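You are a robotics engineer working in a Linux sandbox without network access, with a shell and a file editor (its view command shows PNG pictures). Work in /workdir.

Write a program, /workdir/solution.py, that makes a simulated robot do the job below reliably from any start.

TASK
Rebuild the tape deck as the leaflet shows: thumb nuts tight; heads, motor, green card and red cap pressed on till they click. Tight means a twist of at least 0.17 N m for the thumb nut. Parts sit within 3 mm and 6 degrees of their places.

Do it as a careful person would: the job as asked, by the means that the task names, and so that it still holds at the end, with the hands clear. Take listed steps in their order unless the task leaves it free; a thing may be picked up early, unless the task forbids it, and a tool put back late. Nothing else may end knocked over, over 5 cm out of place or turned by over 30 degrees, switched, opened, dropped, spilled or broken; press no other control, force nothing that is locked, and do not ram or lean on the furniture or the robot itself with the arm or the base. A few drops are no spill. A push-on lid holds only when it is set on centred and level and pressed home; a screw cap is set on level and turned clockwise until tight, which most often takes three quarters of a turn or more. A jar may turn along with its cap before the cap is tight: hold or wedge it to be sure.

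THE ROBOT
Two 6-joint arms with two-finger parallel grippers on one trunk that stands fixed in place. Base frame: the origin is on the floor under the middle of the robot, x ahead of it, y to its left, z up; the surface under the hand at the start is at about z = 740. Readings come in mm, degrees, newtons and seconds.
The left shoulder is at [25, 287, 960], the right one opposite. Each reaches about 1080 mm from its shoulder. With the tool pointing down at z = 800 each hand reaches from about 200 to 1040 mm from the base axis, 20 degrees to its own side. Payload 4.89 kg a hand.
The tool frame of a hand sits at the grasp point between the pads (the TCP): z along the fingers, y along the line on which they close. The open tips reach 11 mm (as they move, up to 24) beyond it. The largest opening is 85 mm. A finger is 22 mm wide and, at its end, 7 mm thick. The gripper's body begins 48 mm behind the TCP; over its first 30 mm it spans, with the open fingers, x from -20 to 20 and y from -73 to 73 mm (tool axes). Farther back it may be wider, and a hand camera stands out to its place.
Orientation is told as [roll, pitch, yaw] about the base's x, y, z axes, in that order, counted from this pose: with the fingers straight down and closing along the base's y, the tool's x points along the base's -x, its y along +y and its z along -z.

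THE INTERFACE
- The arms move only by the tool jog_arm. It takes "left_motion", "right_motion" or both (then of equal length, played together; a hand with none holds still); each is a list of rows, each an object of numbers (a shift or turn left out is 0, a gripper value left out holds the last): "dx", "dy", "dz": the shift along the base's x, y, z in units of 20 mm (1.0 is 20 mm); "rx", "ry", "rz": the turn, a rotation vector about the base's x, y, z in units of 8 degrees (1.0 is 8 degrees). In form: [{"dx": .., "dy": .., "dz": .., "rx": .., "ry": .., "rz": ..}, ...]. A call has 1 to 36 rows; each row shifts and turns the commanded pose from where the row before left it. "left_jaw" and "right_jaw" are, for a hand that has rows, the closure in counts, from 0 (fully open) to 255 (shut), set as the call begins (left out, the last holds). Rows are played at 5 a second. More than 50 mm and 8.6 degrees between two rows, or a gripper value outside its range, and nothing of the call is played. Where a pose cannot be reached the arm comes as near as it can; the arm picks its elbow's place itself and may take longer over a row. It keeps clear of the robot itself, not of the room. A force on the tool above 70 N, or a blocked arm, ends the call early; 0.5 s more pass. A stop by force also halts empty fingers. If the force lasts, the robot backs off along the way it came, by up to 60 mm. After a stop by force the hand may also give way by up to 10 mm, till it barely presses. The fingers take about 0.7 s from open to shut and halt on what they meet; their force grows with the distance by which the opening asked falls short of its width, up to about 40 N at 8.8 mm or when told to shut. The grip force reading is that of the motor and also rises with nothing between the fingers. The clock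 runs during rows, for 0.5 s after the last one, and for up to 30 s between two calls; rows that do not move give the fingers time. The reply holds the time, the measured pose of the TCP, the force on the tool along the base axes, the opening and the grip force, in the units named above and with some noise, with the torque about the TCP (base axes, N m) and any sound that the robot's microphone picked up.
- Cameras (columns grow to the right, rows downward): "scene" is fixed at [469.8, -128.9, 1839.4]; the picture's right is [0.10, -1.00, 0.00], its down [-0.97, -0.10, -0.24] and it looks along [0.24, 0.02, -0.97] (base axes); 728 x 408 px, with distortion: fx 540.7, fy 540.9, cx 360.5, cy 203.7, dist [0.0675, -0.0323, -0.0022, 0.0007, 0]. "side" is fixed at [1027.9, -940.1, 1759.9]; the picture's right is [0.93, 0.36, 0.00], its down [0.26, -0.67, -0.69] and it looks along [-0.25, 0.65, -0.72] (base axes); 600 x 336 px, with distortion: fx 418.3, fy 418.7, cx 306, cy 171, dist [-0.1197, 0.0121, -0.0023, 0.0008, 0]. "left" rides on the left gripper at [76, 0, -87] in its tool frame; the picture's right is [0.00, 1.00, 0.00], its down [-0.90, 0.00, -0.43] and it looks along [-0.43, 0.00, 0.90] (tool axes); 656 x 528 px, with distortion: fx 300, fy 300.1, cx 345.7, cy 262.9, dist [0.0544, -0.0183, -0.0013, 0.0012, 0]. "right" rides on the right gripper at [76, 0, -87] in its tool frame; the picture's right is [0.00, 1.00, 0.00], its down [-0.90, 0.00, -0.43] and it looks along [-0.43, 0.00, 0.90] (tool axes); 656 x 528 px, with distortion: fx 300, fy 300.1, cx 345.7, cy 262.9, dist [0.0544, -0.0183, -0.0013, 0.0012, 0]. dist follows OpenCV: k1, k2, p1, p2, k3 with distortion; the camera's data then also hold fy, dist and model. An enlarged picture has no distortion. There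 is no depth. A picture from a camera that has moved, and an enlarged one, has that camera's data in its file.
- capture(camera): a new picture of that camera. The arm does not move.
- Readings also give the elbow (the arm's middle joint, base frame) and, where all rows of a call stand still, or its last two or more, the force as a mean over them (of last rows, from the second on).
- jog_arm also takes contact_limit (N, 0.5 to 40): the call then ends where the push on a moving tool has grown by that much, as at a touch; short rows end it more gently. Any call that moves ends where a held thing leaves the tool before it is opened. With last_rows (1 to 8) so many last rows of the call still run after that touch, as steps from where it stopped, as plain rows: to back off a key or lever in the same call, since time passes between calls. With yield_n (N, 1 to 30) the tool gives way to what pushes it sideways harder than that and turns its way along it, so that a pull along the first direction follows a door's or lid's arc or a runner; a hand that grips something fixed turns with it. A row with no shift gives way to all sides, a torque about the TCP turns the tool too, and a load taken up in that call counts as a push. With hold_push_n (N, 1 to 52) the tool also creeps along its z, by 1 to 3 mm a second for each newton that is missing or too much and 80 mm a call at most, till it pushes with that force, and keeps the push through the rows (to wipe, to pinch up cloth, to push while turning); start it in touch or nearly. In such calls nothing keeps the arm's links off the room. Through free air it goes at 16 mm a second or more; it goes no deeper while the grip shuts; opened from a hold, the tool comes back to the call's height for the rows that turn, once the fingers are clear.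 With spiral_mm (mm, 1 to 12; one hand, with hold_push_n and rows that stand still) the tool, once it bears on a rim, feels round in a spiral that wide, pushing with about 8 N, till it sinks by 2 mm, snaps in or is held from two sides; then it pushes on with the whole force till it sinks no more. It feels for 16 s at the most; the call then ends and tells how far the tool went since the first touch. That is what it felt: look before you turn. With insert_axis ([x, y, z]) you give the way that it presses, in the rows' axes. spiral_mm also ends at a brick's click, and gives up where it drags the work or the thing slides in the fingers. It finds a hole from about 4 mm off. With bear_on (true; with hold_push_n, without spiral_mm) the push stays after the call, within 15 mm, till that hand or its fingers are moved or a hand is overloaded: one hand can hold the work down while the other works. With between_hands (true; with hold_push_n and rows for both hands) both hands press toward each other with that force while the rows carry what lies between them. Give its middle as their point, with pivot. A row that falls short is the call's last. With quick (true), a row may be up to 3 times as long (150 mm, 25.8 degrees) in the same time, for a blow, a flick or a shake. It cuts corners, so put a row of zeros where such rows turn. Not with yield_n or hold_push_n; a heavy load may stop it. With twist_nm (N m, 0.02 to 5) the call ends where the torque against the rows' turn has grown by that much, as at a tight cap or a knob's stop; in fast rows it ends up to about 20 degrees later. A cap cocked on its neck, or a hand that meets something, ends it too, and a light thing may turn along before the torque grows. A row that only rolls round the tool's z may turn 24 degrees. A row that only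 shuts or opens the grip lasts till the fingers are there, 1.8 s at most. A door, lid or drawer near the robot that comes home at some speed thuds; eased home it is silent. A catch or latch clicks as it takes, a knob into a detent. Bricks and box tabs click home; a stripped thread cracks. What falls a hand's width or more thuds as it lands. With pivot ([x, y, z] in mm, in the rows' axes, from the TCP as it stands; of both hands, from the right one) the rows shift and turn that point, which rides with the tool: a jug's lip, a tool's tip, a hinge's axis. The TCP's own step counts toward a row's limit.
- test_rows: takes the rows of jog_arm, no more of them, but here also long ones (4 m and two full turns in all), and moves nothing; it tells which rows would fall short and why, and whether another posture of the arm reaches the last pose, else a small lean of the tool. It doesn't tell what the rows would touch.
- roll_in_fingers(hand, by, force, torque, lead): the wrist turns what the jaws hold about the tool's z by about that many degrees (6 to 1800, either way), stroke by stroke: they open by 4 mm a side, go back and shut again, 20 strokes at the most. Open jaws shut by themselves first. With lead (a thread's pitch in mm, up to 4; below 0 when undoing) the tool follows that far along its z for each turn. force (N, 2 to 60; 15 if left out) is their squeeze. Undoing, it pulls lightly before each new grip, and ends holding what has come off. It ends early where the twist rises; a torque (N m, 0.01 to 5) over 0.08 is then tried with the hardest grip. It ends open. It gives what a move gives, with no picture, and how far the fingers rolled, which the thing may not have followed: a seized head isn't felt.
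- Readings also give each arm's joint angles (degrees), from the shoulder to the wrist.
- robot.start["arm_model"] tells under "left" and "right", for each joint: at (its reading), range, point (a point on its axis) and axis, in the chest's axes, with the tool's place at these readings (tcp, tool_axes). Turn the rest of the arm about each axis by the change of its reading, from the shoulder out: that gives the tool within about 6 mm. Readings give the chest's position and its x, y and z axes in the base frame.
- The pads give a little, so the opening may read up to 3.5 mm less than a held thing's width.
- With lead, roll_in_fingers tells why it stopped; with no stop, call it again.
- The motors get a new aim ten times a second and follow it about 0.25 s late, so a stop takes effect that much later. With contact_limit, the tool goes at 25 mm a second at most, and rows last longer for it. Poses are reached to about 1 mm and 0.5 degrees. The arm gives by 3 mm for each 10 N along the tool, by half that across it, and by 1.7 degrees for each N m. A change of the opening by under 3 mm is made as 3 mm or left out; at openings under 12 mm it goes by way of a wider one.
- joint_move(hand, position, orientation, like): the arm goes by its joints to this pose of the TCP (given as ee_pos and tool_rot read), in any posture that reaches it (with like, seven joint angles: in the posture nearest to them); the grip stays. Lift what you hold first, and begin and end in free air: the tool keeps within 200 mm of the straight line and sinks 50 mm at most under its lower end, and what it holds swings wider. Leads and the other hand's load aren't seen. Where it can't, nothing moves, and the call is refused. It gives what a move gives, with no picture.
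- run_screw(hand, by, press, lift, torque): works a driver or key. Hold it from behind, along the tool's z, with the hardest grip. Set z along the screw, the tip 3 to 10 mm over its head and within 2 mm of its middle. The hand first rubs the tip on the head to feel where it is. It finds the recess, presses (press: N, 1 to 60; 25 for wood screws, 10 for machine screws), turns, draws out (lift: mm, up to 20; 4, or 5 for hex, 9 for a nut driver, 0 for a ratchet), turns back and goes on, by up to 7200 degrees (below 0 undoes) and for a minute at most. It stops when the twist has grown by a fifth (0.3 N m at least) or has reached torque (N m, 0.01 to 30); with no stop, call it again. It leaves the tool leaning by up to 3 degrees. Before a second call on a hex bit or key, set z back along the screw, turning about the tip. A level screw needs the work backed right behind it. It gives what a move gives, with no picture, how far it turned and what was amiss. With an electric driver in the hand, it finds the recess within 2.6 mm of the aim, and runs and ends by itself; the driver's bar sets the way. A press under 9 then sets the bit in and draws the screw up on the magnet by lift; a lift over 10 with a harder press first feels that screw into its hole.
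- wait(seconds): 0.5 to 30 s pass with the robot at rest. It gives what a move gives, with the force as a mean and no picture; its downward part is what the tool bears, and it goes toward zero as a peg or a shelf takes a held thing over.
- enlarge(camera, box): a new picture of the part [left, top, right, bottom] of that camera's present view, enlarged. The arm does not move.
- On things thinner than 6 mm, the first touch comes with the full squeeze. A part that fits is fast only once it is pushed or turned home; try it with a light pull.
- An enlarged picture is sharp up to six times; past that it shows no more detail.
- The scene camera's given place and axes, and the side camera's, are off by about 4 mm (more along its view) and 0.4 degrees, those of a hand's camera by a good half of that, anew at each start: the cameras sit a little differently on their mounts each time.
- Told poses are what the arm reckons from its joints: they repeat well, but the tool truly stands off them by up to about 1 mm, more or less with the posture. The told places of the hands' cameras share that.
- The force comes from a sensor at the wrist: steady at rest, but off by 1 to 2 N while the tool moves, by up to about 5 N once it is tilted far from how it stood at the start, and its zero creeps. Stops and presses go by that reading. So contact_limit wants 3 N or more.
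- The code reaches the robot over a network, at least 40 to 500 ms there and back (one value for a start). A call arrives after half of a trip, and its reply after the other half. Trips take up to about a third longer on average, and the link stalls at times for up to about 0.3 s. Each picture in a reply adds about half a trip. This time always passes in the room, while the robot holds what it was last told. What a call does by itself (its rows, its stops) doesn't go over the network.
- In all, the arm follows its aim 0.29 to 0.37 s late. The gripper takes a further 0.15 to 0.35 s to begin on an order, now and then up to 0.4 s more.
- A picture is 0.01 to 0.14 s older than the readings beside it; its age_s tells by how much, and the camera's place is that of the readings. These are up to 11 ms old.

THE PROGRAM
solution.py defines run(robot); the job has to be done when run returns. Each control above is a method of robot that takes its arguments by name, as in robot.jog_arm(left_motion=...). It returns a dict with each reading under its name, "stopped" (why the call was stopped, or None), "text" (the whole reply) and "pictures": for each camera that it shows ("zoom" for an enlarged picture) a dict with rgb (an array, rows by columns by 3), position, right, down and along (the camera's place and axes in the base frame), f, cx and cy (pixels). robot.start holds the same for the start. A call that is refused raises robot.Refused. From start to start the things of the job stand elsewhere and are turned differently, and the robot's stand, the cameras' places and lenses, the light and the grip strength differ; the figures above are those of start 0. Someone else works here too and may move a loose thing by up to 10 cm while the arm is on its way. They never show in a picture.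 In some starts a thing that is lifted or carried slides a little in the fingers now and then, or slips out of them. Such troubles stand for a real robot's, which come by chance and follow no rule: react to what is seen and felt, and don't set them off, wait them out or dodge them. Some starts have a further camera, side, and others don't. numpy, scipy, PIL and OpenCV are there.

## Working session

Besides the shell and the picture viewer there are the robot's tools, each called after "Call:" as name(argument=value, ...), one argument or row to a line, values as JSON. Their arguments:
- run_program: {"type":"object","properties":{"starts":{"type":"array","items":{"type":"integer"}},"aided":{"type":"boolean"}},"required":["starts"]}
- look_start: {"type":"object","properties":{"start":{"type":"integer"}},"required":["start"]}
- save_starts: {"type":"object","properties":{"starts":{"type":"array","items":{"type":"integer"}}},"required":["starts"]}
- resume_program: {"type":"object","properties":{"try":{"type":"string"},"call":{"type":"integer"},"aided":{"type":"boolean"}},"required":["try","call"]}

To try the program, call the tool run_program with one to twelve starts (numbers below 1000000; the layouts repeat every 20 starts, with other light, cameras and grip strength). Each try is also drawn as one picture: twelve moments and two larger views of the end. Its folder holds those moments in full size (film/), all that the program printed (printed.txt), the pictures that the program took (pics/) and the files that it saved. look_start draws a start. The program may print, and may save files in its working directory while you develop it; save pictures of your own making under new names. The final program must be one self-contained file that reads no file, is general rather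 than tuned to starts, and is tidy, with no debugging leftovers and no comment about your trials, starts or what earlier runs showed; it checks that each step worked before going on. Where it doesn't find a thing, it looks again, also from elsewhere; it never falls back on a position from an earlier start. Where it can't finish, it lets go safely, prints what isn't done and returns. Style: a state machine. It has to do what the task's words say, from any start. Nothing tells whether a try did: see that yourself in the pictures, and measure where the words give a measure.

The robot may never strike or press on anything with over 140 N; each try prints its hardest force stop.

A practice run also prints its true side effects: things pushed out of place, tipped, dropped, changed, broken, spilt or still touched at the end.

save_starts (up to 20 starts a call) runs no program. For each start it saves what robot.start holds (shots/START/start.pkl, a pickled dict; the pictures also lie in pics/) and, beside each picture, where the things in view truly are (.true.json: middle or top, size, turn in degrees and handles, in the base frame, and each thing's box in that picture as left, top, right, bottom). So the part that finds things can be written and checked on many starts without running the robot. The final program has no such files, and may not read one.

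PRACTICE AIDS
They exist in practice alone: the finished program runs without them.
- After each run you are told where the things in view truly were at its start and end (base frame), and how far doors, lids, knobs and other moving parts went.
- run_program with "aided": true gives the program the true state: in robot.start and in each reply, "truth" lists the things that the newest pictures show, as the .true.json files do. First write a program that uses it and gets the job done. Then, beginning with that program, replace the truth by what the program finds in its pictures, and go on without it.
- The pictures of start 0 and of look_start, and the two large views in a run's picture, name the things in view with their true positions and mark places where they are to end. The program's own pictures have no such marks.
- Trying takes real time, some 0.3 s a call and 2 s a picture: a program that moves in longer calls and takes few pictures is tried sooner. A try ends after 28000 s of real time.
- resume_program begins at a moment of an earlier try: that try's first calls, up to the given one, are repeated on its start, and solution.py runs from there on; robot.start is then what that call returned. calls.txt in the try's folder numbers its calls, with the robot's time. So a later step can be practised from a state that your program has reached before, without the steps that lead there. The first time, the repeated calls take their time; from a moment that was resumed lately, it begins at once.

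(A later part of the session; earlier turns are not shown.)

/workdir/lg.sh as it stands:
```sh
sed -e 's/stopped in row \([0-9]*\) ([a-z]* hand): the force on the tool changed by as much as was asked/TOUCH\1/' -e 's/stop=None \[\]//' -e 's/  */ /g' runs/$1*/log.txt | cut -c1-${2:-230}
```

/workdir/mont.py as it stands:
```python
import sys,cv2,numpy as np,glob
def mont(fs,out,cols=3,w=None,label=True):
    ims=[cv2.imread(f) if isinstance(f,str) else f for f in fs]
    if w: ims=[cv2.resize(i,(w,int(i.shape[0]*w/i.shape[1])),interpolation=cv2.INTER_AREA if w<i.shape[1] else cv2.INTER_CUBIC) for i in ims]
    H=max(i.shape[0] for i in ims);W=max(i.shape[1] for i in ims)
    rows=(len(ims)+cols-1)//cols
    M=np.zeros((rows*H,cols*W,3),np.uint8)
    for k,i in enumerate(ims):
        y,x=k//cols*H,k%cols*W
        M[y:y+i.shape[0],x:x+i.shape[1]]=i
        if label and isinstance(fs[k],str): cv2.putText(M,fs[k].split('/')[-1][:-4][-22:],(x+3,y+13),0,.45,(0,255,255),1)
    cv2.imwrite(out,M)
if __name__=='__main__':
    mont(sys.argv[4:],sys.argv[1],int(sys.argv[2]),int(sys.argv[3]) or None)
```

```bash
cd /workdir && f(){ sh lg.sh $1 400 | sed -e 's/stopped in row [0-9]* ([a-z]* hand): //; s/; the commanded pose.*trip//; s/; the commanded pose[^[]*/ /; s/the [a-z]* tool went since the first touch/went/; s/open [0-9.]* grip [0-9]* //; s/ real=.*//' | awk -v a="$2" -v b="$3" '/^==/{match($0,/call [0-9]+/);c=substr($0,RSTART+5,RLENGTH-5)+0} c>=a&&c<=b' | grep -v -E '^== (choose|release|check|recover)|lifted' | cut -c1-${4:-190}; }; declare -f f > f.sh; f 019_start42 53 71; echo; f 019_start42 195 226; echo; f 019_start43 86 103
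```

```text
== approach [dull drum half] call 53 t=94
 #11 [('dull drum', 0.89)]
== pick [dull drum half] call 55 t=100
 plan left 0.4 w23 (890,205,778 y-105 l0) (747,-13,808 y-17 l0) mounts
 gripped F [-0.1, -0.1, 1.3] M [0.04, -0.01, 0.0] 
 #12 held [ 0.21 -0.23 38. ] change [ 0.34 0.06 0. -0.02 0. -0. ] support 0.83 0.83
== aim [dull drum half] call 61 t=110
 #13 held [ 0.18 -0.86 37.82] change [-0.03 -0.63 -0.19 -0.01 -0.19 -0.01] support 0.66 0.65
 #14 deck change [ 0.56 -0.15 0.01 0. -0. -0.12] support 0.90
== lower [dull drum half] call 63 t=114
 entry off [-0.29 -0.09 51.8 -0.03 0.12 0.1 ] F [0.5, 0.5, -0.6] M [-0.05, 0.08, 0.0] 
 lowered off [-0.79 0.11 16.3 -0.18 -0.04 -0.3 ] F [-1.0, 1.0, 0.0] M [-0.13, -0.06, 0.0] stop=TOUCH12 []
 spiral off [-5.79 7.11 1.9 -0.82 0.26 -1.49] F [-3.3, 0.4, 5.6] M [-0.05, 0.16, -0.03] stop=None ['went: [-5.3, 6.8, -0.2]']
 #15 pre [-6.02 -5.61 1.89] support 0.17
 #16 deck change [-5.52 6.46 0.01 0. -0. 1.58] support 0.93
 #17 rise *1.3:0.91 1.3:0.91 1.4:0.91 10.1:0.30

== aim [audio head] call 199 t=529
 #60 held [-0.5 0.59 33.37] change [ 0.04 0.69 -0.04 0.01 0.18 0.04] support 0.82 0.82
 #61 deck change [ 0.48 -0.31 0. -0. -0. 0.05] support 0.92
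== lower [audio head] call 201 t=532
 entry off [-0.02 0.32 12.1 -0.11 -0.11 0.13] F [-0.6, 0.4, 0.9] M [-0.04, -0.09, 0.03] 
 lowered off [ 0.28 0.12 7.5 -0.11 -0.21 -0.37] F [-0.5, 0.4, 1.4] M [-0.07, -0.18, 0.03] stop=TOUCH4 []
 spiral off [-2.32 1.82 6.7 -1. -1.82 0.31] F [-0.2, -0.2, 1.7] M [-0.01, -0.18, 0.01] stop=it sank and bears again, or is held from two sides ['went: [-2.5, 1.8, -1.0]']
 spiral off [ 0.28 1.32 6.9 -1.21 -1.51 -0.29] F [1.5, 0.8, 1.8] M [-0.05, -0.16, 0.03] stop=it sank and bears again, or is held from two sides ['went: [2.5, -0.5, 0.4]']
 TROUBLE the audio head does not go on F [1.5, 0.8, 1.8] M [-0.05, -0.16, 0.03] stop=it sank and bears again, or is held from two sides ['went: [2.5, -0.5, 0.4]']
== aim [audio head] call 208 t=554
 #62 held [-0.49 4.37 33.58] change [ 0. 3.77 0.21 -0.08 0.01 0.03] support 0.39 0.38
 #63 deck change [ 1.38 0.22 0. -0. -0. 0.23] support 0.92
== lower [audio head] call 210 t=555
 entry off [-0.15 -0.16 12.58 -0.1 0.1 0.05] F [-1.7, 1.2, 1.4] M [-0.11, -0.26, 0.12] 
 lowered off [ 0.05 -1.26 11.08 0.4 0.2 -0.05] F [-0.1, -1.3, 1.1] M [-0.02, -0.19, 0.08] stop=TOUCH3 []
 spiral off [ -2.35 -11.26 5.98 0.21 1.71 4.64] F [-2.4, 0.0, 0.5] M [0.0, -0.34, 0.17] stop=None ['went: [-2.9, -9.2, -4.0]']
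 spiral off [ -2.55 -22.96 0.28 1.27 0.84 3.14] F [-1.8, 1.2, 2.8] M [-0.12, -0.25, 0.12] stop=it sank and bears again, or is held from two sides ['went: [-0.6, -11.0, -3.1]']
== press [audio head] call 214 t=589
 pushed off [ -2.45 -23.36 0.28 1.77 0.67 3.34] F [-9.3, 9.9, 20.8] M [0.24, -0.18, 0.21] 
 pushed off [ -2.25 -23.66 0.18 1.97 0.67 3.44] F [-12.4, 14.4, 29.8] M [0.41, -0.07, 0.24] 
 pushed off [ -2.15 -24.16 -0.02 2.08 0.38 3.44] F [-13.2, 15.6, 36.8] M [0.57, -0.15, 0.27] 
 #64 pre [23.28 -2.38 -0.24] support 0.88
 #65 deck change [ 0.16 0.68 0. -0. -0. 0.29] support 0.91
 #66 rise *1.1:0.17 4.6:0.24 8.0:0.25
 NOCLICK
== push [audio head] call 221 t=600
 pushed top off [ 0.19 -0. -15.36 0.21 -0.19 0.1 ] F [-8.4, 3.9, 29.0] M [0.18, 0.0, 0.0] 
 pushed top off [ 0.19 -0. -15.36 0.22 -0.29 0.1 ] F [-14.8, 7.7, 52.5] M [0.3, 0.19, 0.03] 
 TROUBLE the audio head does not click F [-0.9, 0.1, 0.1] M [0.01, -0.1, 0.02] 

== pick [shiny drum half] call 88 t=207
 plan left 0.1 w38 (699,-151,777 y0 l0) (836,115,820 y-15 l0) mounts
 gripped F [-0.5, -0.7, 0.5] M [0.09, -0.08, 0.01] 
 #22 held [-0.17 0.21 37.52] change [-0.04 -0.06 0.02 -0.03 0.05 -0. ] support 0.83 0.83
== aim [shiny drum half] call 94 t=220
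 #23 held [-0.17 0.23 37.63] change [ 0. 0.02 0.11 -0.01 0.06 0.01] support 0.85 0.84
 #24 deck change [ 0.27 0.32 -0.01 0. 0. 0.1 ] support 0.92
== lower [shiny drum half] call 96 t=223
 entry off [ 0.29 -0.08 38.06 0.01 -0.09 0.04] F [-0.8, -0.5, -0.1] M [0.09, -0.11, 0.0] 
 lowered off [ 0.29 -0.18 21.16 0.01 -0.09 0.04] F [-0.5, -0.2, -1.3] M [0.04, -0.04, -0.01] stop=TOUCH7 []
 spiral off [-4.81 -0.08 -0.14 -0.04 -0.28 0.54] F [7.2, -5.2, 3.5] M [0.1, -0.07, 0.0] stop=None ['went: [-4.6, 0.2, -1.5]']
 #25 pre [-0.17 -3.95 -0.15] support 0.28
 #26 deck change [-4.25 0.06 0.01 0. -0. 0.33] support 0.97
 #27 rise *-0.8:0.79 -0.7:0.79 7.6:0.40 7.8:0.40
```

```bash
cd /workdir && d=runs/019_start42/dbg; python3 mont.py tmp/o.png 4 480 $d/012* $d/013* $d/014* $d/056* $d/060* $d/061* $d/062* $d/064*
```

```text
(no output)
```

View /workdir/tmp/o.png

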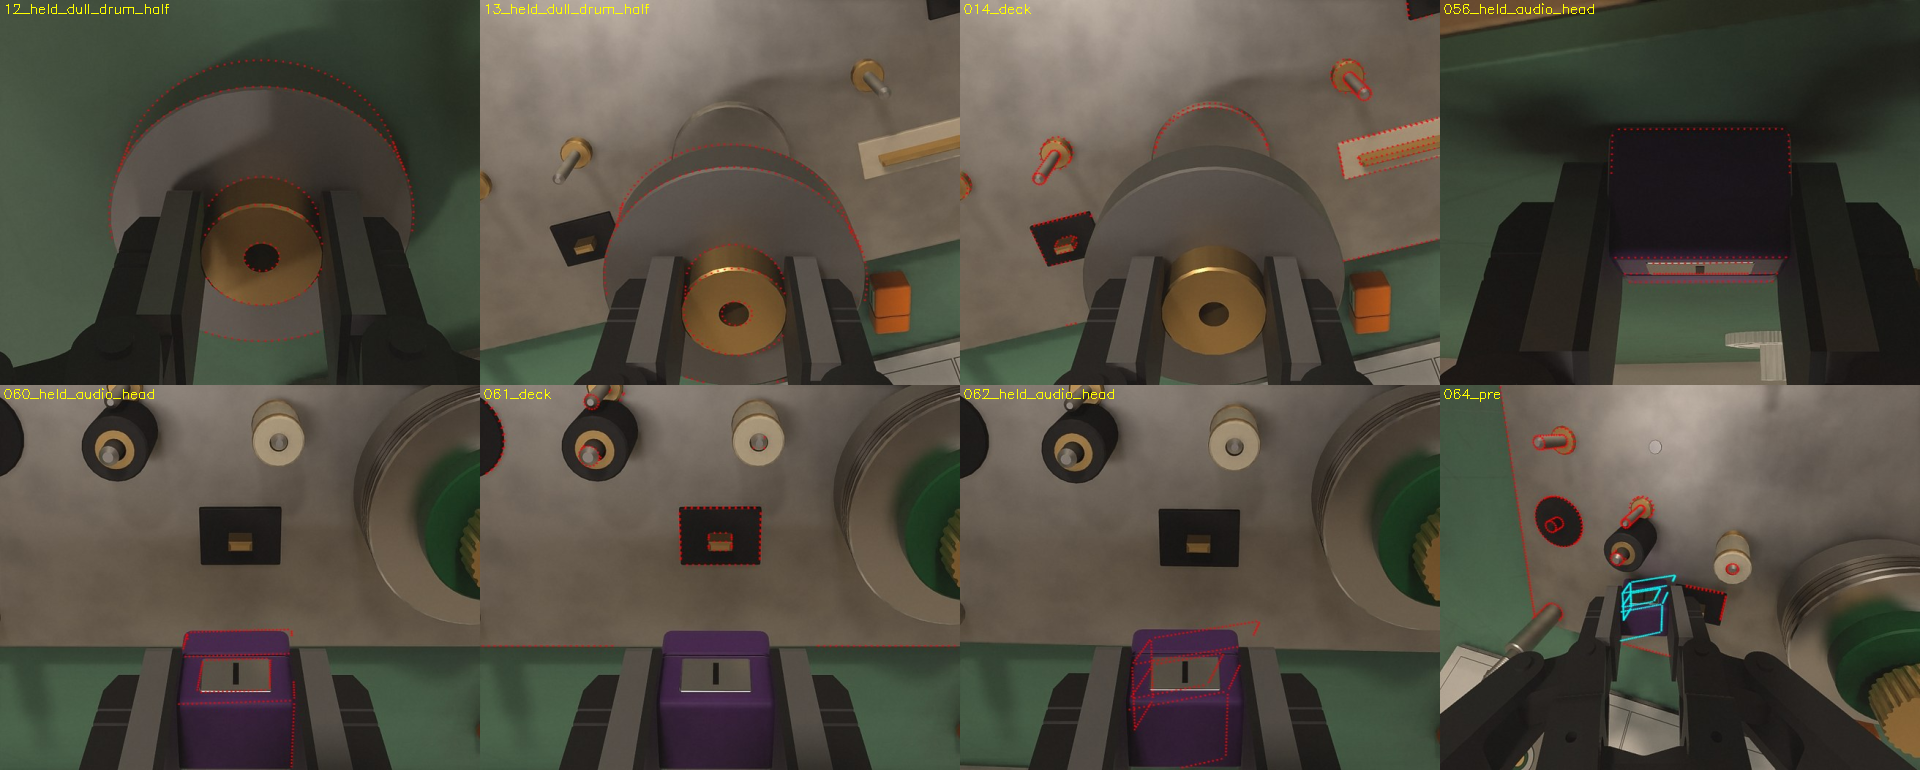

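```bash
cd /workdir && . ./f.sh; f 019_start44 197 265 150 | sed -e 's/ M \[[^]]*\]//; s/it sank and bears again, or is held from two sides/SANK/' | grep -v TROUBLE; echo; f 019_start40 183 200 200;  f 019_start40 465 482; f 019_start40 524 545
```

```text
== pick [audio head] call 197 t=508
 plan right 2.1 w22 (774,-249,773 y-1 l-0) (781,-74,798 y4 l0) mounts
 gripped F [0.1, 0.9, 0.9] 
 #60 held [-1.01 0.05 33.81] change [-0.46 0.1 0.01 0.01 0.02 0. ] support 0.66 0.65
== aim [audio head] call 203 t=519
 #61 held [-0.96 0.06 33.85] change [ 0.05 0.01 0.04 -0. 0.25 0. ] support 0.84 0.84
 #62 deck change [ 0.23 0.08 0. -0. -0. -0.05] support 0.96
== lower [audio head] call 205 t=521
 entry off [-0.8 -0.19 11.44 0. -0.13 -0.13] F [-0.2, 0.7, -0.1] 
 lowered off [ 0.3 0.21 7.34 0. -0.13 -0.13] F [0.0, 0.5, 1.1] stop=TOUCH5 []
 spiral off [-0.1 0.01 6.94 0.45 -0.8 0.28] F [0.5, 0.6, 0.0] stop=SANK ['went: [-0
 spiral off [ 0.4 0.81 6.44 -0.59 -0.27 0.26] F [0.5, -0.4, 0.7] stop=SANK ['wen
== aim [audio head] call 212 t=543
 #63 held [-0.9 0.09 33.91] change [ 0.06 0.02 0.06 -0. 0.28 0.01] support 0.87 0.86
 #64 deck change [ 0.33 0.43 0. -0. -0. 0.06] support 0.96
== lower [audio head] call 214 t=544
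 entry off [ 0.47 -0.29 12.18 0.11 -0.24 0.11] F [0.2, 0.8, -0.7] 
 lowered off [-0.03 0.11 6.78 0.03 -0.44 0.11] F [0.8, -0.1, 0.6] stop=TOUCH5 []
 spiral off [-0.63 -1.49 7.08 1.33 -0.45 0.23] F [0.8, 1.4, 0.4] stop=SANK ['went:
 spiral off [-0.33 0.01 6.48 0.24 -0.53 0.21] F [0.1, -1.1, -0.2] stop=SANK ['went
== aim [audio head] call 221 t=566
 #65 held [-0.85 -0.18 33.86] change [ 0.05 -0.27 -0.06 0. 0.24 -0.03] support 0.86 0.85
 #66 deck change [-0.38 -0.4 0. -0. -0. 0.11] support 0.97
== lower [audio head] call 223 t=568
 entry off [-0.68 0.94 11.84 -0.2 -0.12 0.15] F [0.1, 0.4, -0.1] 
 lowered off [ 0.22 0.34 6.84 -0.2 -0.12 0.15] F [0.6, 0.7, 0.9] stop=TOUCH4 []
 spiral off [ 1.22 -0.56 6.74 0.32 1.02 -0.14] F [0.5, 2.0, 0.8] stop=SANK ['went:
 spiral off [ 0.32 -2.06 7.44 1.37 0.39 -0.02] F [-1.3, 0.9, 0.3] stop=SANK ['went:
== set_aside [audio head] call 230 t=592
 #67 held [-0.86 -0.05 33.88] change [-0.01 0.13 0.03 0. -0.03 -0.01] support 0.74 0.74
 put F [0.5, 0.7, 0.8] stop=TOUCH6 []
== approach [audio head] call 236 t=602
 #68 [('audio hea', 0.88)]
== pick [audio head] call 238 t=604
 plan right 2.1 w22 (774,-249,773 y-1 l-0) (782,-74,798 y4 l0) mounts
 gripped F [0.1, 1.0, 0.3] 
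 #69 held [-0.55 -0.05 33.59] change [-0.34 0.64 -0. 0.01 0.02 0.01] support 0.68 0.66
== aim [audio head] call 244 t=614
 #70 held [-0.51 -0.24 33.68] change [ 0.04 -0.19 0.08 0. 0.2 -0. ] support 0.86 0.86
 #71 deck change [ 0.12 -0.26 0. 0. -0. -0.1 ] support 0.95
== lower [audio head] call 246 t=616
 entry off [-0.12 0.41 12.3 -0.02 0.12 -0.21] F [0.4, 0.9, -0.8] 
 lowered off [ 0.48 -0.09 6.8 -0.02 0.12 -0.21] F [0.7, 1.1, 0.5] stop=TOUCH4 []
 spiral off [-1.32 0.41 7. -0.4 -1.51 0.09] F [1.1, 0.1, 0.8] stop=SANK ['went: [-
 spiral off [-0.52 -0.99 6.5 0.47 -1.05 0.2 ] F [0.0, 1.8, 0.4] stop=SANK ['went: [
== aim [audio head] call 253 t=638
 #72 held [-0.49 -2.03 33.77] change [ 0.02 -1.79 0.09 0. 0.09 -0.05] support 0.56 0.55
 #73 deck change [-0.1 -0.32 0. -0. -0. 0.03] support 0.96
== lower [audio head] call 255 t=639
 entry off [-0.14 0.01 12.07 0.28 0.12 0.07] F [0.5, 0.2, -0.4] 
 lowered off [0.06 0.01 9.07 0.28 0.02 0.17] F [0.3, 0.8, 0.5] stop=TOUCH4 []
 spiral off [ 1.36 -0.89 6.37 -0.39 1.08 0.47] F [0.3, -0.2, 0.6] stop=SANK ['went:
 spiral off [-1.04 -0.99 5.87 -0.65 -0.94 -0.13] F [0.1, -1.2, 1.1] stop=SANK ['wen
== press [audio head] call 260 t=662
 pushed off [-1.04 -1.19 4.27 -0.85 -0.95 -0.14] F [-6.8, -7.5, 20.4] 
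 SOUND 262 ['heard: snap']
 pushed off [-0.64 -0.49 1.17 -1.05 -1.07 -0.14] F [-9.4, -7.1, 30.8] 
 #74 pre [1.28 0.64 1.13] support 0.85
 #75 deck change [-0.62 0.19 0. -0. -0. -0.14] support 0.94
 #76 rise *1.5:0.48 1.7:0.48 3.9:0.34

== pick [audio head] call 183 t=477
 plan right 5.4 w22 (770,-344,766 y-74 l45) (732,-275,766 y-0 l-45) aside
 gripped F [2.4, 0.9, -2.4] M [0.14, 0.31, 0.29] 
 #57 held [ 5.77 0.15 30.77] change [-0.04 0.01 -0.02 0. -0.07 -0.01] support 0.94 0.94
 SOUND 189 ['heard: thud']
 TROUBLE the right arm was the held thing left the tool [1.7, 0.1, -3.1] M [0.27, 0.26, 0.21] stop=stopped in row 6 (right hand): the held thing left the tool; the commanded pose is now the measured o
== search [audio head] call 191 t=494
 #58 [('motor_', 0.77), ('thumb nut', 0.88), ('white ree', 0.82), ('audio hea_', 0.92)]
== approach [audio head] call 193 t=499
 #59 [('audio hea_', 0.94)]
== pick [audio head] call 195 t=509
 plan right 5.4 w22 (774,-333,766 y-78 l45) (732,-275,766 y-0 l-45) aside
 gripped F [1.5, 0.4, -1.3] M [0.09, 0.18, 0.21] 
 #60 held [ 5.54 0.17 31.15] change [-0.05 -0.04 -0.04 0. -0.05 0.01] support 0.94 0.93
== pick [bridge bar] call 466 t=1009
 plan left 0.7 w18 (557,-6,765 y-98 l0) (730,-140,824 y-1 l0) mounts
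 gripped F [0.3, -0.5, 0.7] M [0.04, 0.08, -0.04] 
 #148 held [-25.59 -0.44 24.6 ] change [-0.44 -0.53 -0. -0.01 0.02 -0.13] support 0.74 0.73
== aim [bridge bar] call 472 t=1019
 #149 held [-25.58 -0.43 22.74] change [ 0.02 0.01 -1.86 0. 0.42 -0.01] support 0.90 0.86
 #150 deck change [-0.98 -0.35 0.01 0. 0. -0.29] support 0.86
== lower [bridge bar] call 474 t=1022
 entry off [ 0.48 0.41 23.49 0.11 0.14 -0.02] F [-0.1, -0.5, -0.4] M [0.07, 0.0, 0.0] 
 lowered off [-0.22 -0.09 2.79 -0.29 0.04 0.18] F [0.5, -0.4, 0.3] M [0.03, -0.03, -0.03] stop=TOUCH8 []
 spiral off [-1.62 1.51 1.99 -0.99 0.16 -0.73] F [0.5, -1.4, 1.7] M [0.07, 0.11, -0.06] stop=it sank and bears again, or is held from two sides ['went: [-1.4, 1.6, -0.6]']
 #151 pre [ 1.58 -0.17 1.92] support 0.59
 #152 deck change [-2.18 0.54 0.01 0. -0. -0.49] support 0.75
 #153 rise *3.3:0.89 4.0:0.89 4.8:0.89 5.8:0.86
 DOUBT 3.172319000071184
== pick [thumb nut] call 524 t=1269
 plan right 0.1 w25 (626,-433,766 y-0 l0) (634,-136,834 y13 l0) mounts
 gripped F [1.9, 1.4, -0.4] M [-0.23, 0.31, 0.07] 
 #165 held [ 0.58 0.26 25.3 ] change [ 0.1 -0.13 0. -0.01 0. -0. ] support 0.94 0.94
== aim [thumb nut] call 530 t=1278
 TROUBLE the right arm was the held thing left the tool [2.1, 0.9, -0.8] M [-0.16, 0.34, 0.05] stop=stopped in row 9 (right hand): the held thing left the tool; the commanded pose is now the
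== search [thumb nut] call 533 t=1284
 #166 [('thumb nut', 0.83)]
== approach [thumb nut] call 535 t=1286
 #167 [('thumb nut', 0.93)]
== pick [thumb nut] call 537 t=1288
 plan right 0.1 w25 (634,-224,766 y30 l-0) (634,-136,834 y13 l0) mounts
 gripped F [1.9, 1.6, -0.3] M [-0.3, 0.33, 0.05] 
 #168 held [ 0.17 0.15 25.8 ] change [-0.1 0.65 0. 0.02 0.01 -0. ] support 0.97 0.96
== aim [thumb nut] call 543 t=1298
 #169 held [ 0.17 0.2 25.9 ] change [ 0. 0.05 0.1 -0. 0.03 0. ] support 0.88 0.88
 #170 deck change [-0.72 -0.74 0. -0. -0. 0.11] support 0.75
== lower [thumb nut] call 545 t=1300
 entry off [-0.03 0.44 15. 0.08 0.47 -0.4 ] F [1.8, 1.3, -1.1] M [-0.25, 0.31, 0.04] 
 lowered off [ 0.07 0.14 6.6 -0. -0.07 0.1 ] F [1.8, 0.6, -0.7] M [-0.12, 0.26, 0.08] stop=TOUCH4 []
```

```bash
cd /workdir && a=runs/019_start46/dbg; d=runs/019_start40/dbg; python3 mont.py tmp/o.png 4 490 $a/074* $a/075* $d/069* $d/070* $d/089* $d/090* $d/081* $d/114* $d/121* $d/135* $d/149* $d/153*
```

```text
(no output)
```

View /workdir/tmp/o.png

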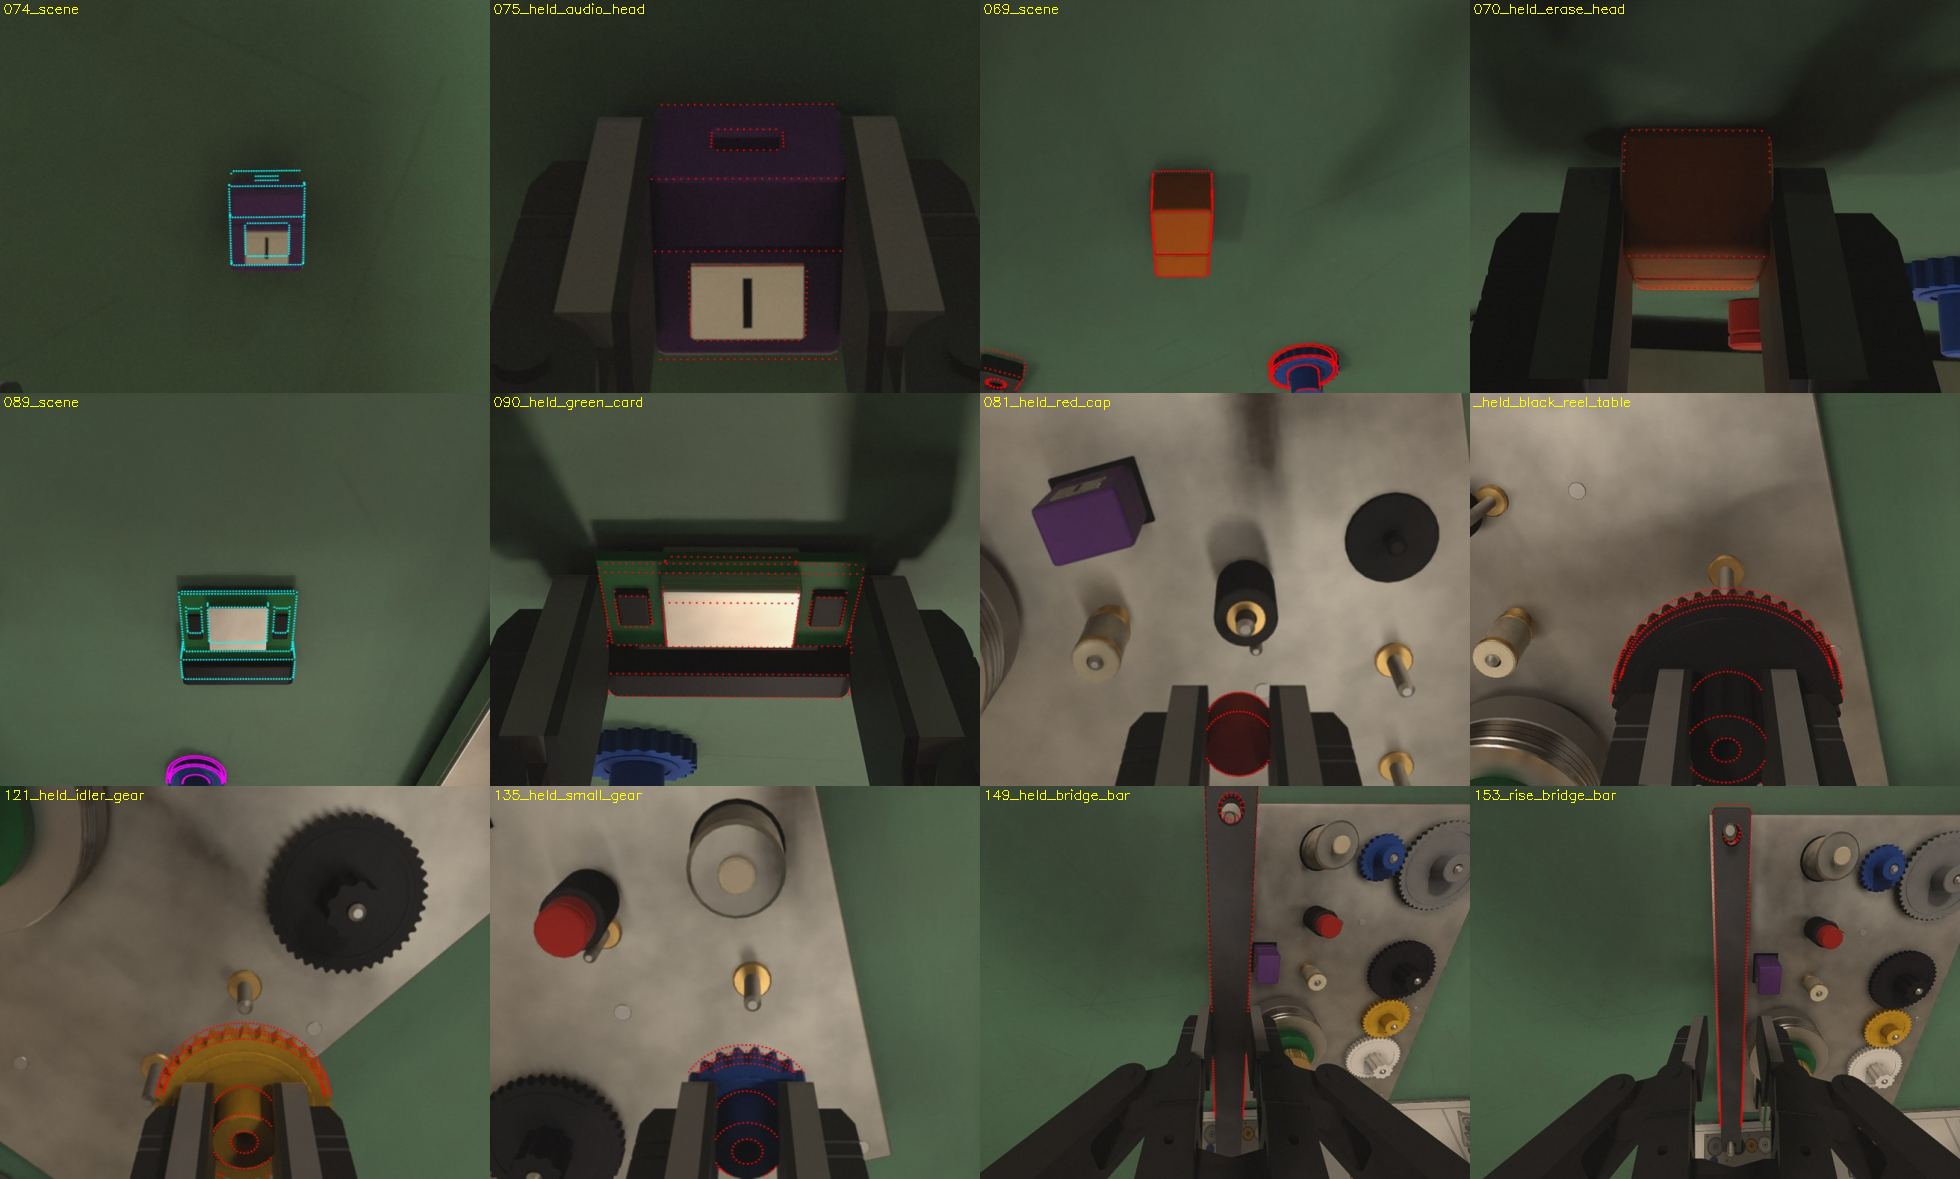

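```bash
cd /workdir && . ./f.sh; f 019_start43 200 250 200 | cut -c1-220; f 019_start43 438 451 200; grep -c 'left the tool' runs/019*/log.txt; grep -h -E 'fingers missed|== search' runs/019*/log.txt | cut -c1-60; for s in 40 43; do grep -h -E '^ +[0-9]+.*(left the tool|thud)' runs/019_start$s/calls.txt | cut -c1-200; done; sed -n '445p;446p' runs/019_start43/calls.txt | cut -c1-400
```

```text
== pick [audio head] call 201 t=633
 plan left 9.5 w22 (924,69,767 y-50 l-25) (733,-135,761 y-150 l65) aside
 gripped F [-0.9, -1.8, 1.2] M [0.28, -0.06, 0.14] 
 #60 held [-11.79 0.07 26.82] change [-0.72 0.55 0.34 0.03 -0. -0.01] support 0.84 0.82
== set_aside [audio head] call 207 t=649
 #61 held [-12.03 -0.07 27.07] change [-0.24 -0.14 0.25 0.01 0.53 -0.01] support 0.95 0.94
 TROUBLE the left arm was the held thing left the tool [-0.5, -0.3, 1.1] M [-0.13, 0.05, 0.01] stop=stopped in row 5 (left hand): the held thing left the tool; the commanded pose is now the measured o
== search [audio head] call 212 t=661
 #62 [('idler gea', 0.74), ('white ree', 0.64), ('thumb nut', 0.87), ('motor_', 0.83), ('thumb nut', 0.96)]
== search [audio head] call 214 t=668
 TROUBLE there is no audio head that a hand can take F [0.4, -0.6, 0.6] M [0.08, 0.07, 0.0] stop=None ['1.56 times; it has an f, cx and cy of its own']
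== survey [audio head] call 214 t=668
 [('small gea', [865.0, 392.0], 0.75), ('red cap', [854.0, 270.0], 0.94), ('idler gea', [855.0, -246.0], 0.74), ('white ree', [806.0, -346.0], 0.64), ('thumb nut', [754.0, -231.0], 0.86), ('erase hea_
== approach [audio head] call 245 t=716
 #63 [('audio hea_', 0.88)]
== pick [audio head] call 247 t=726
 plan right 5.9 w22 (679,-309,766 y-4 l45) (732,-150,766 y-0 l-45) aside
 gripped F [0.6, 1.4, -1.0] M [-0.13, 0.2, 0.15] 
 #64 held [ 5.73 -0.1 30.43] change [-0.23 0. -0.22 -0. -0.02 0. ] support 0.85 0.84
== pick [white reel table] call 438 t=1173
 plan right 1.3 w17 (806,-346,770 y75 l-0) (738,152,796 y31 l-0) mounts
 gripped F [-0.3, -0.3, -0.1] M [0.03, -0.07, 0.02] 
 #125 held [-0.36 -0.26 30.39] change [-0.42 -0.6 -0.01 0.01 -0.01 -0. ] support 0.52 0.51
== aim [white reel table] call 444 t=1186
 SOUND 445 ['heard: thud']
 TROUBLE the right arm was the held thing left the tool [-0.3, -0.4, -0.5] M [0.07, -0.06, 0.02] stop=stopped in row 10 (right hand): the held thing left the tool; the commanded pose is now the measur
== search [white reel table] call 447 t=1193
 #126 [('thumb nut', 0.86), ('large cam', 0.78), ('bridge ba', 0.84), ('white ree', 0.68)]
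== approach [white reel table] call 449 t=1195
 #127 [('thumb nut', 0.86), ('white ree', 0.59)]
== pick [white reel table] call 451 t=1199
 plan right 1.1 w17 (768,-134,770 y30 l-0) (738,152,796 y31 l-0) mounts
 gripped F [-0.7, -0.1, 0.0] M [0.04, -0.12, 0.02] 
 #128 held [-0.3 -0.3 30.6] change [-0.15 0.14 -0. -0.01 -0.01 0. ] support 0.49 0.49
runs/019_start40/log.txt:2
runs/019_start41/log.txt:0
runs/019_start42/log.txt:0
runs/019_start43/log.txt:2
runs/019_start44/log.txt:0
runs/019_start46/log.txt:0
== search [audio head] call 191 t=494 real=423
== search [thumb nut] call 533 t=1284 real=1366
  TROUBLE the fingers missed the shiny drum half open 0.0 gr
== search [shiny drum half] call 81 t=165 real=126
== search [audio head] call 259 t=653 real=653
== search [audio head] call 291 t=695 real=684
== search [audio head] call 323 t=736 real=714
== search [audio head] call 355 t=778 real=748
== search [audio head] call 387 t=820 real=780
== search [audio head] call 419 t=861 real=812
== search [audio head] call 451 t=902 real=841
== search [audio head] call 483 t=944 real=873
== search [audio head] call 212 t=661 real=555
== search [audio head] call 214 t=668 real=559
== search [white reel table] call 447 t=1193 real=1023
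== search [small gear] call 5729 t=9825 real=7983
== search [small gear] call 5731 t=9828 real=7986
== search [small gear] call 5733 t=9835 real=7989
== search [small gear] call 5735 t=9837 real=7991
== search [small gear] call 5737 t=9843 real=7994
== search [small gear] call 5740 t=9854 real=7999
445 1189.0 s jog_arm
446 1190.9 s jog_arm
```

```bash
cd /workdir && ls runs/019_start43/ runs/019_start43/film; sed -n '205,215p' runs/019_start43/calls.txt; d=runs/019_start43/dbg; python3 mont.py tmp/o.png 4 490 $d/060* $d/061* $d/062* $d/063* $d/126* $d/127* runs/019_start40/dbg/166* runs/019_start40/dbg/058*; . ./f.sh; f 019_start46 5725 5750 250
```

```text
runs/019_start43/:
calls.txt
ck
dbg
film
film.png
log.txt
pics
printed.txt
solution.py
views

runs/019_start43/film:
00_0s.png
01_44s.png
02_92s.png
03_143s.png
04_207s.png
05_414s.png
06_595s.png
07_820s.png
08_1133s.png
09_1326s.png
10_1582s.png
11_1822s.png
205 645.7 s jog_arm
206 646.1 s enlarge
207 648.7 s jog_arm
208 654.4 s jog_arm
209 654.8 s enlarge
210 656.9 s jog_arm
211 658.8 s jog_arm
212 661.2 s jog_arm
213 667.6 s jog_arm
214 668.0 s enlarge
215 673.8 s jog_arm
 #1265 deck change [-0.14 -0.28 0. 0. 0. 0.06] support 0.67
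 #1266 rise *0.5:0.49 0.6:0.48 0.8:0.48 5.9:0.31
== approach [small gear] call 5726 t=9813
 #1267 [('small gea', 0.58), ('unknown t', 0.0)]
== search [small gear] call 5729 t=9825
 #1268 []
== search [small gear] call 5731 t=9828
 #1269 [('unknown t', 0.0), ('unknown t', 0.0)]
== search [small gear] call 5733 t=9835
 #1270 [('unknown t', 0.0), ('unknown t', 0.0)]
== search [small gear] call 5735 t=9837
 #1271 [('unknown t', 0.0)]
== search [small gear] call 5737 t=9843
 #1272 [('thumb nut', 0.82)]
== search [small gear] call 5740 t=9854
 TROUBLE there is no small gear that a hand can take F [-0.5, -0.3, 0.5] M [-0.04, -0.11, -0.05] stop=None ['2.70 times; it has an f, cx and cy of its own']
== survey [small gear] call 5740 t=9854
 [('large cam', [868.0, 287.0], 0.84), ('small gea', [827.0, 85.0], 0.71), ('thumb nut', [723.0, -314.0], 0.9), ('thumb nut', [634.0, -249.0], 0.83), ('bridge ba', [511.0, -162.0], 0.66), ('unknown t', [1094.0, 242.0], 0.0), ('unknown t', [604.0, 120
```

View /workdir/tmp/o.png

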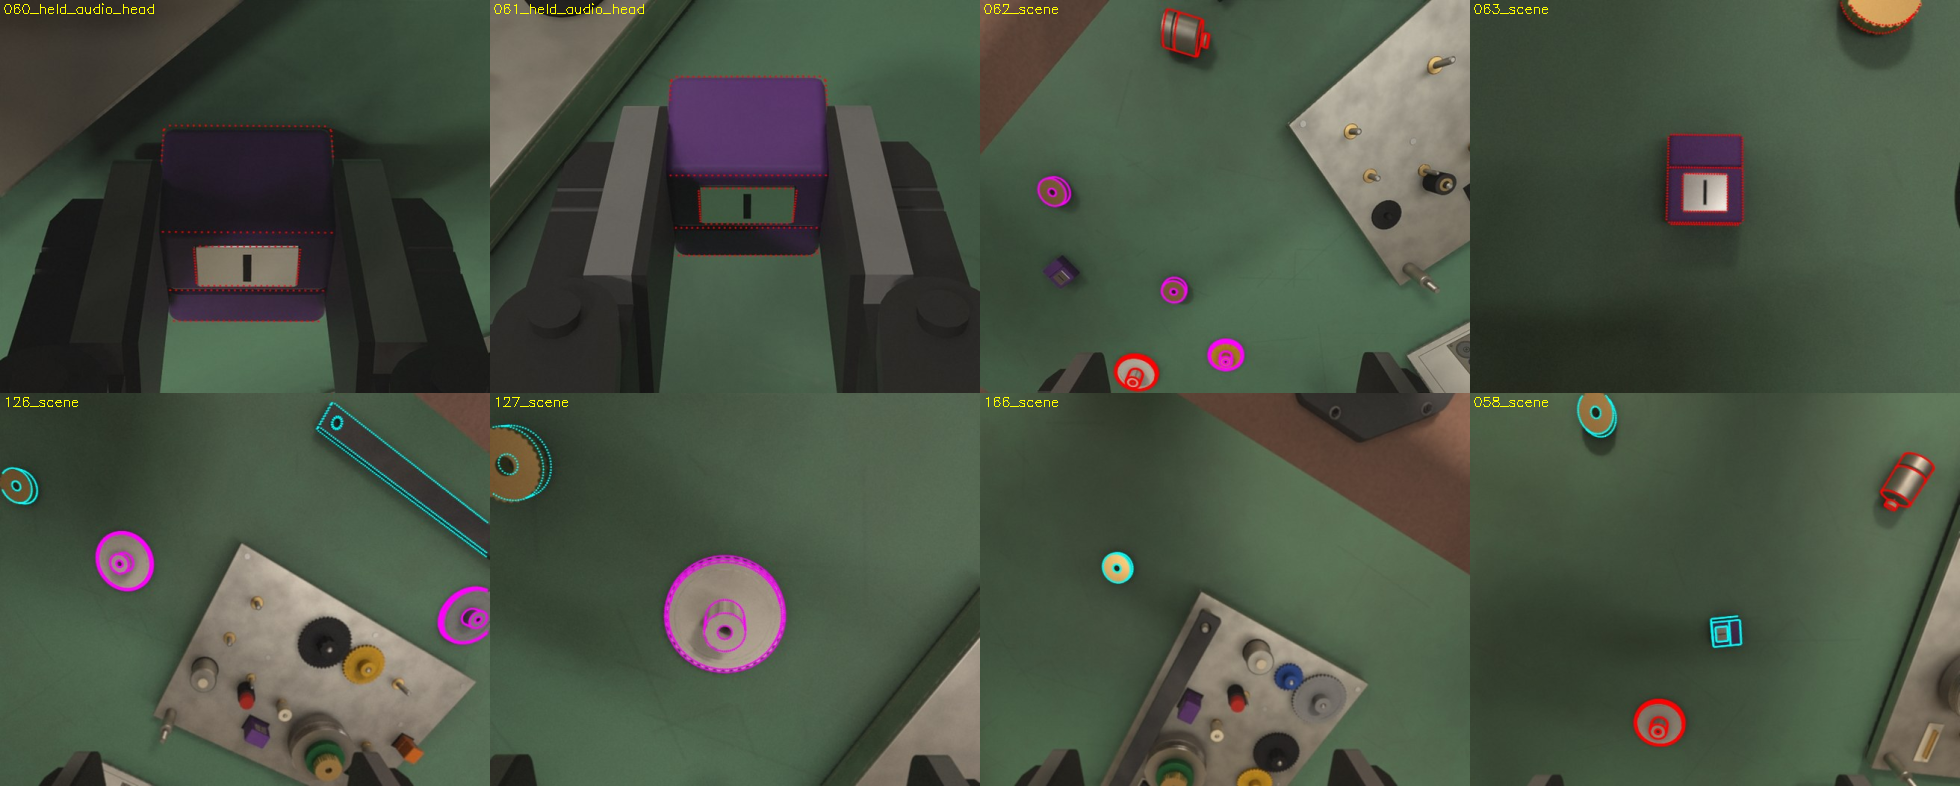

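```bash
cd /workdir && grep -h -m1 "^   \[" runs/019_start46/log.txt | sed -e 's/\.0//g' ; grep -h "^   \[" runs/019_start46/log.txt | tail -1| sed -e 's/\.0//g'; grep -h "^   \[" runs/019_start4[0-4]/log.txt | grep -o "('unknown t', \[[^]]*\]" | sort | uniq -c; d=runs/019_start46/dbg; python3 mont.py tmp/o.png 4 490 $d/1267* $d/1268* $d/1269* $d/1271* $d/1273* runs/019_start46/film/11*; ls runs/019_start46/pics | head -3;  ls runs/019_start46/pics | wc -l
```

```text
   [('audio hea_', [899, -382], 0.75), ('large cam', [869, 287], 0.83), ('small gea', [827, 85], 0.74), ('motor_', [805, -448], 0.76), ('white ree', [819, -197], 0.74), ('shiny dru', [822, -300], 0.77), ('dull drum', [788, 239], 0.84), ('pinch rol', [760, -201], 0.78), ('guide rol', [750, 170], 0.95), ('thumb nut', [723, -314], 0.9), ('green car_', [687, 247], 0.78), ('guide rol', [672, -282], 0.89), ('thumb nut', [650, 161], 0.83), ('thumb nut', [634, -249], 0.82), ('idler gea', [628, -350], 0.5), ('erase hea_', [549, 269], 0.85), ('black ree', [540, 158], 0.66), ('bridge ba', [511, -162], 0.67), ('red cap', [492, 114], 0.89), ('unknown t', [1111, 243], 0), ('unknown t', [1080, 240], 0), ('unknown t', [1058, 236], 0), ('unknown t', [606, 121], 0)]
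   [('large cam', [868, 287], 0.84), ('small gea', [827, 85], 0.71), ('thumb nut', [723, -314], 0.9), ('thumb nut', [634, -249], 0.83), ('bridge ba', [511, -162], 0.66), ('unknown t', [1094, 242], 0), ('unknown t', [604, 120], 0)]
      1 ('unknown t', [874.0, 36.0]
000_left.json
000_left.png
000_right.json
2626
```

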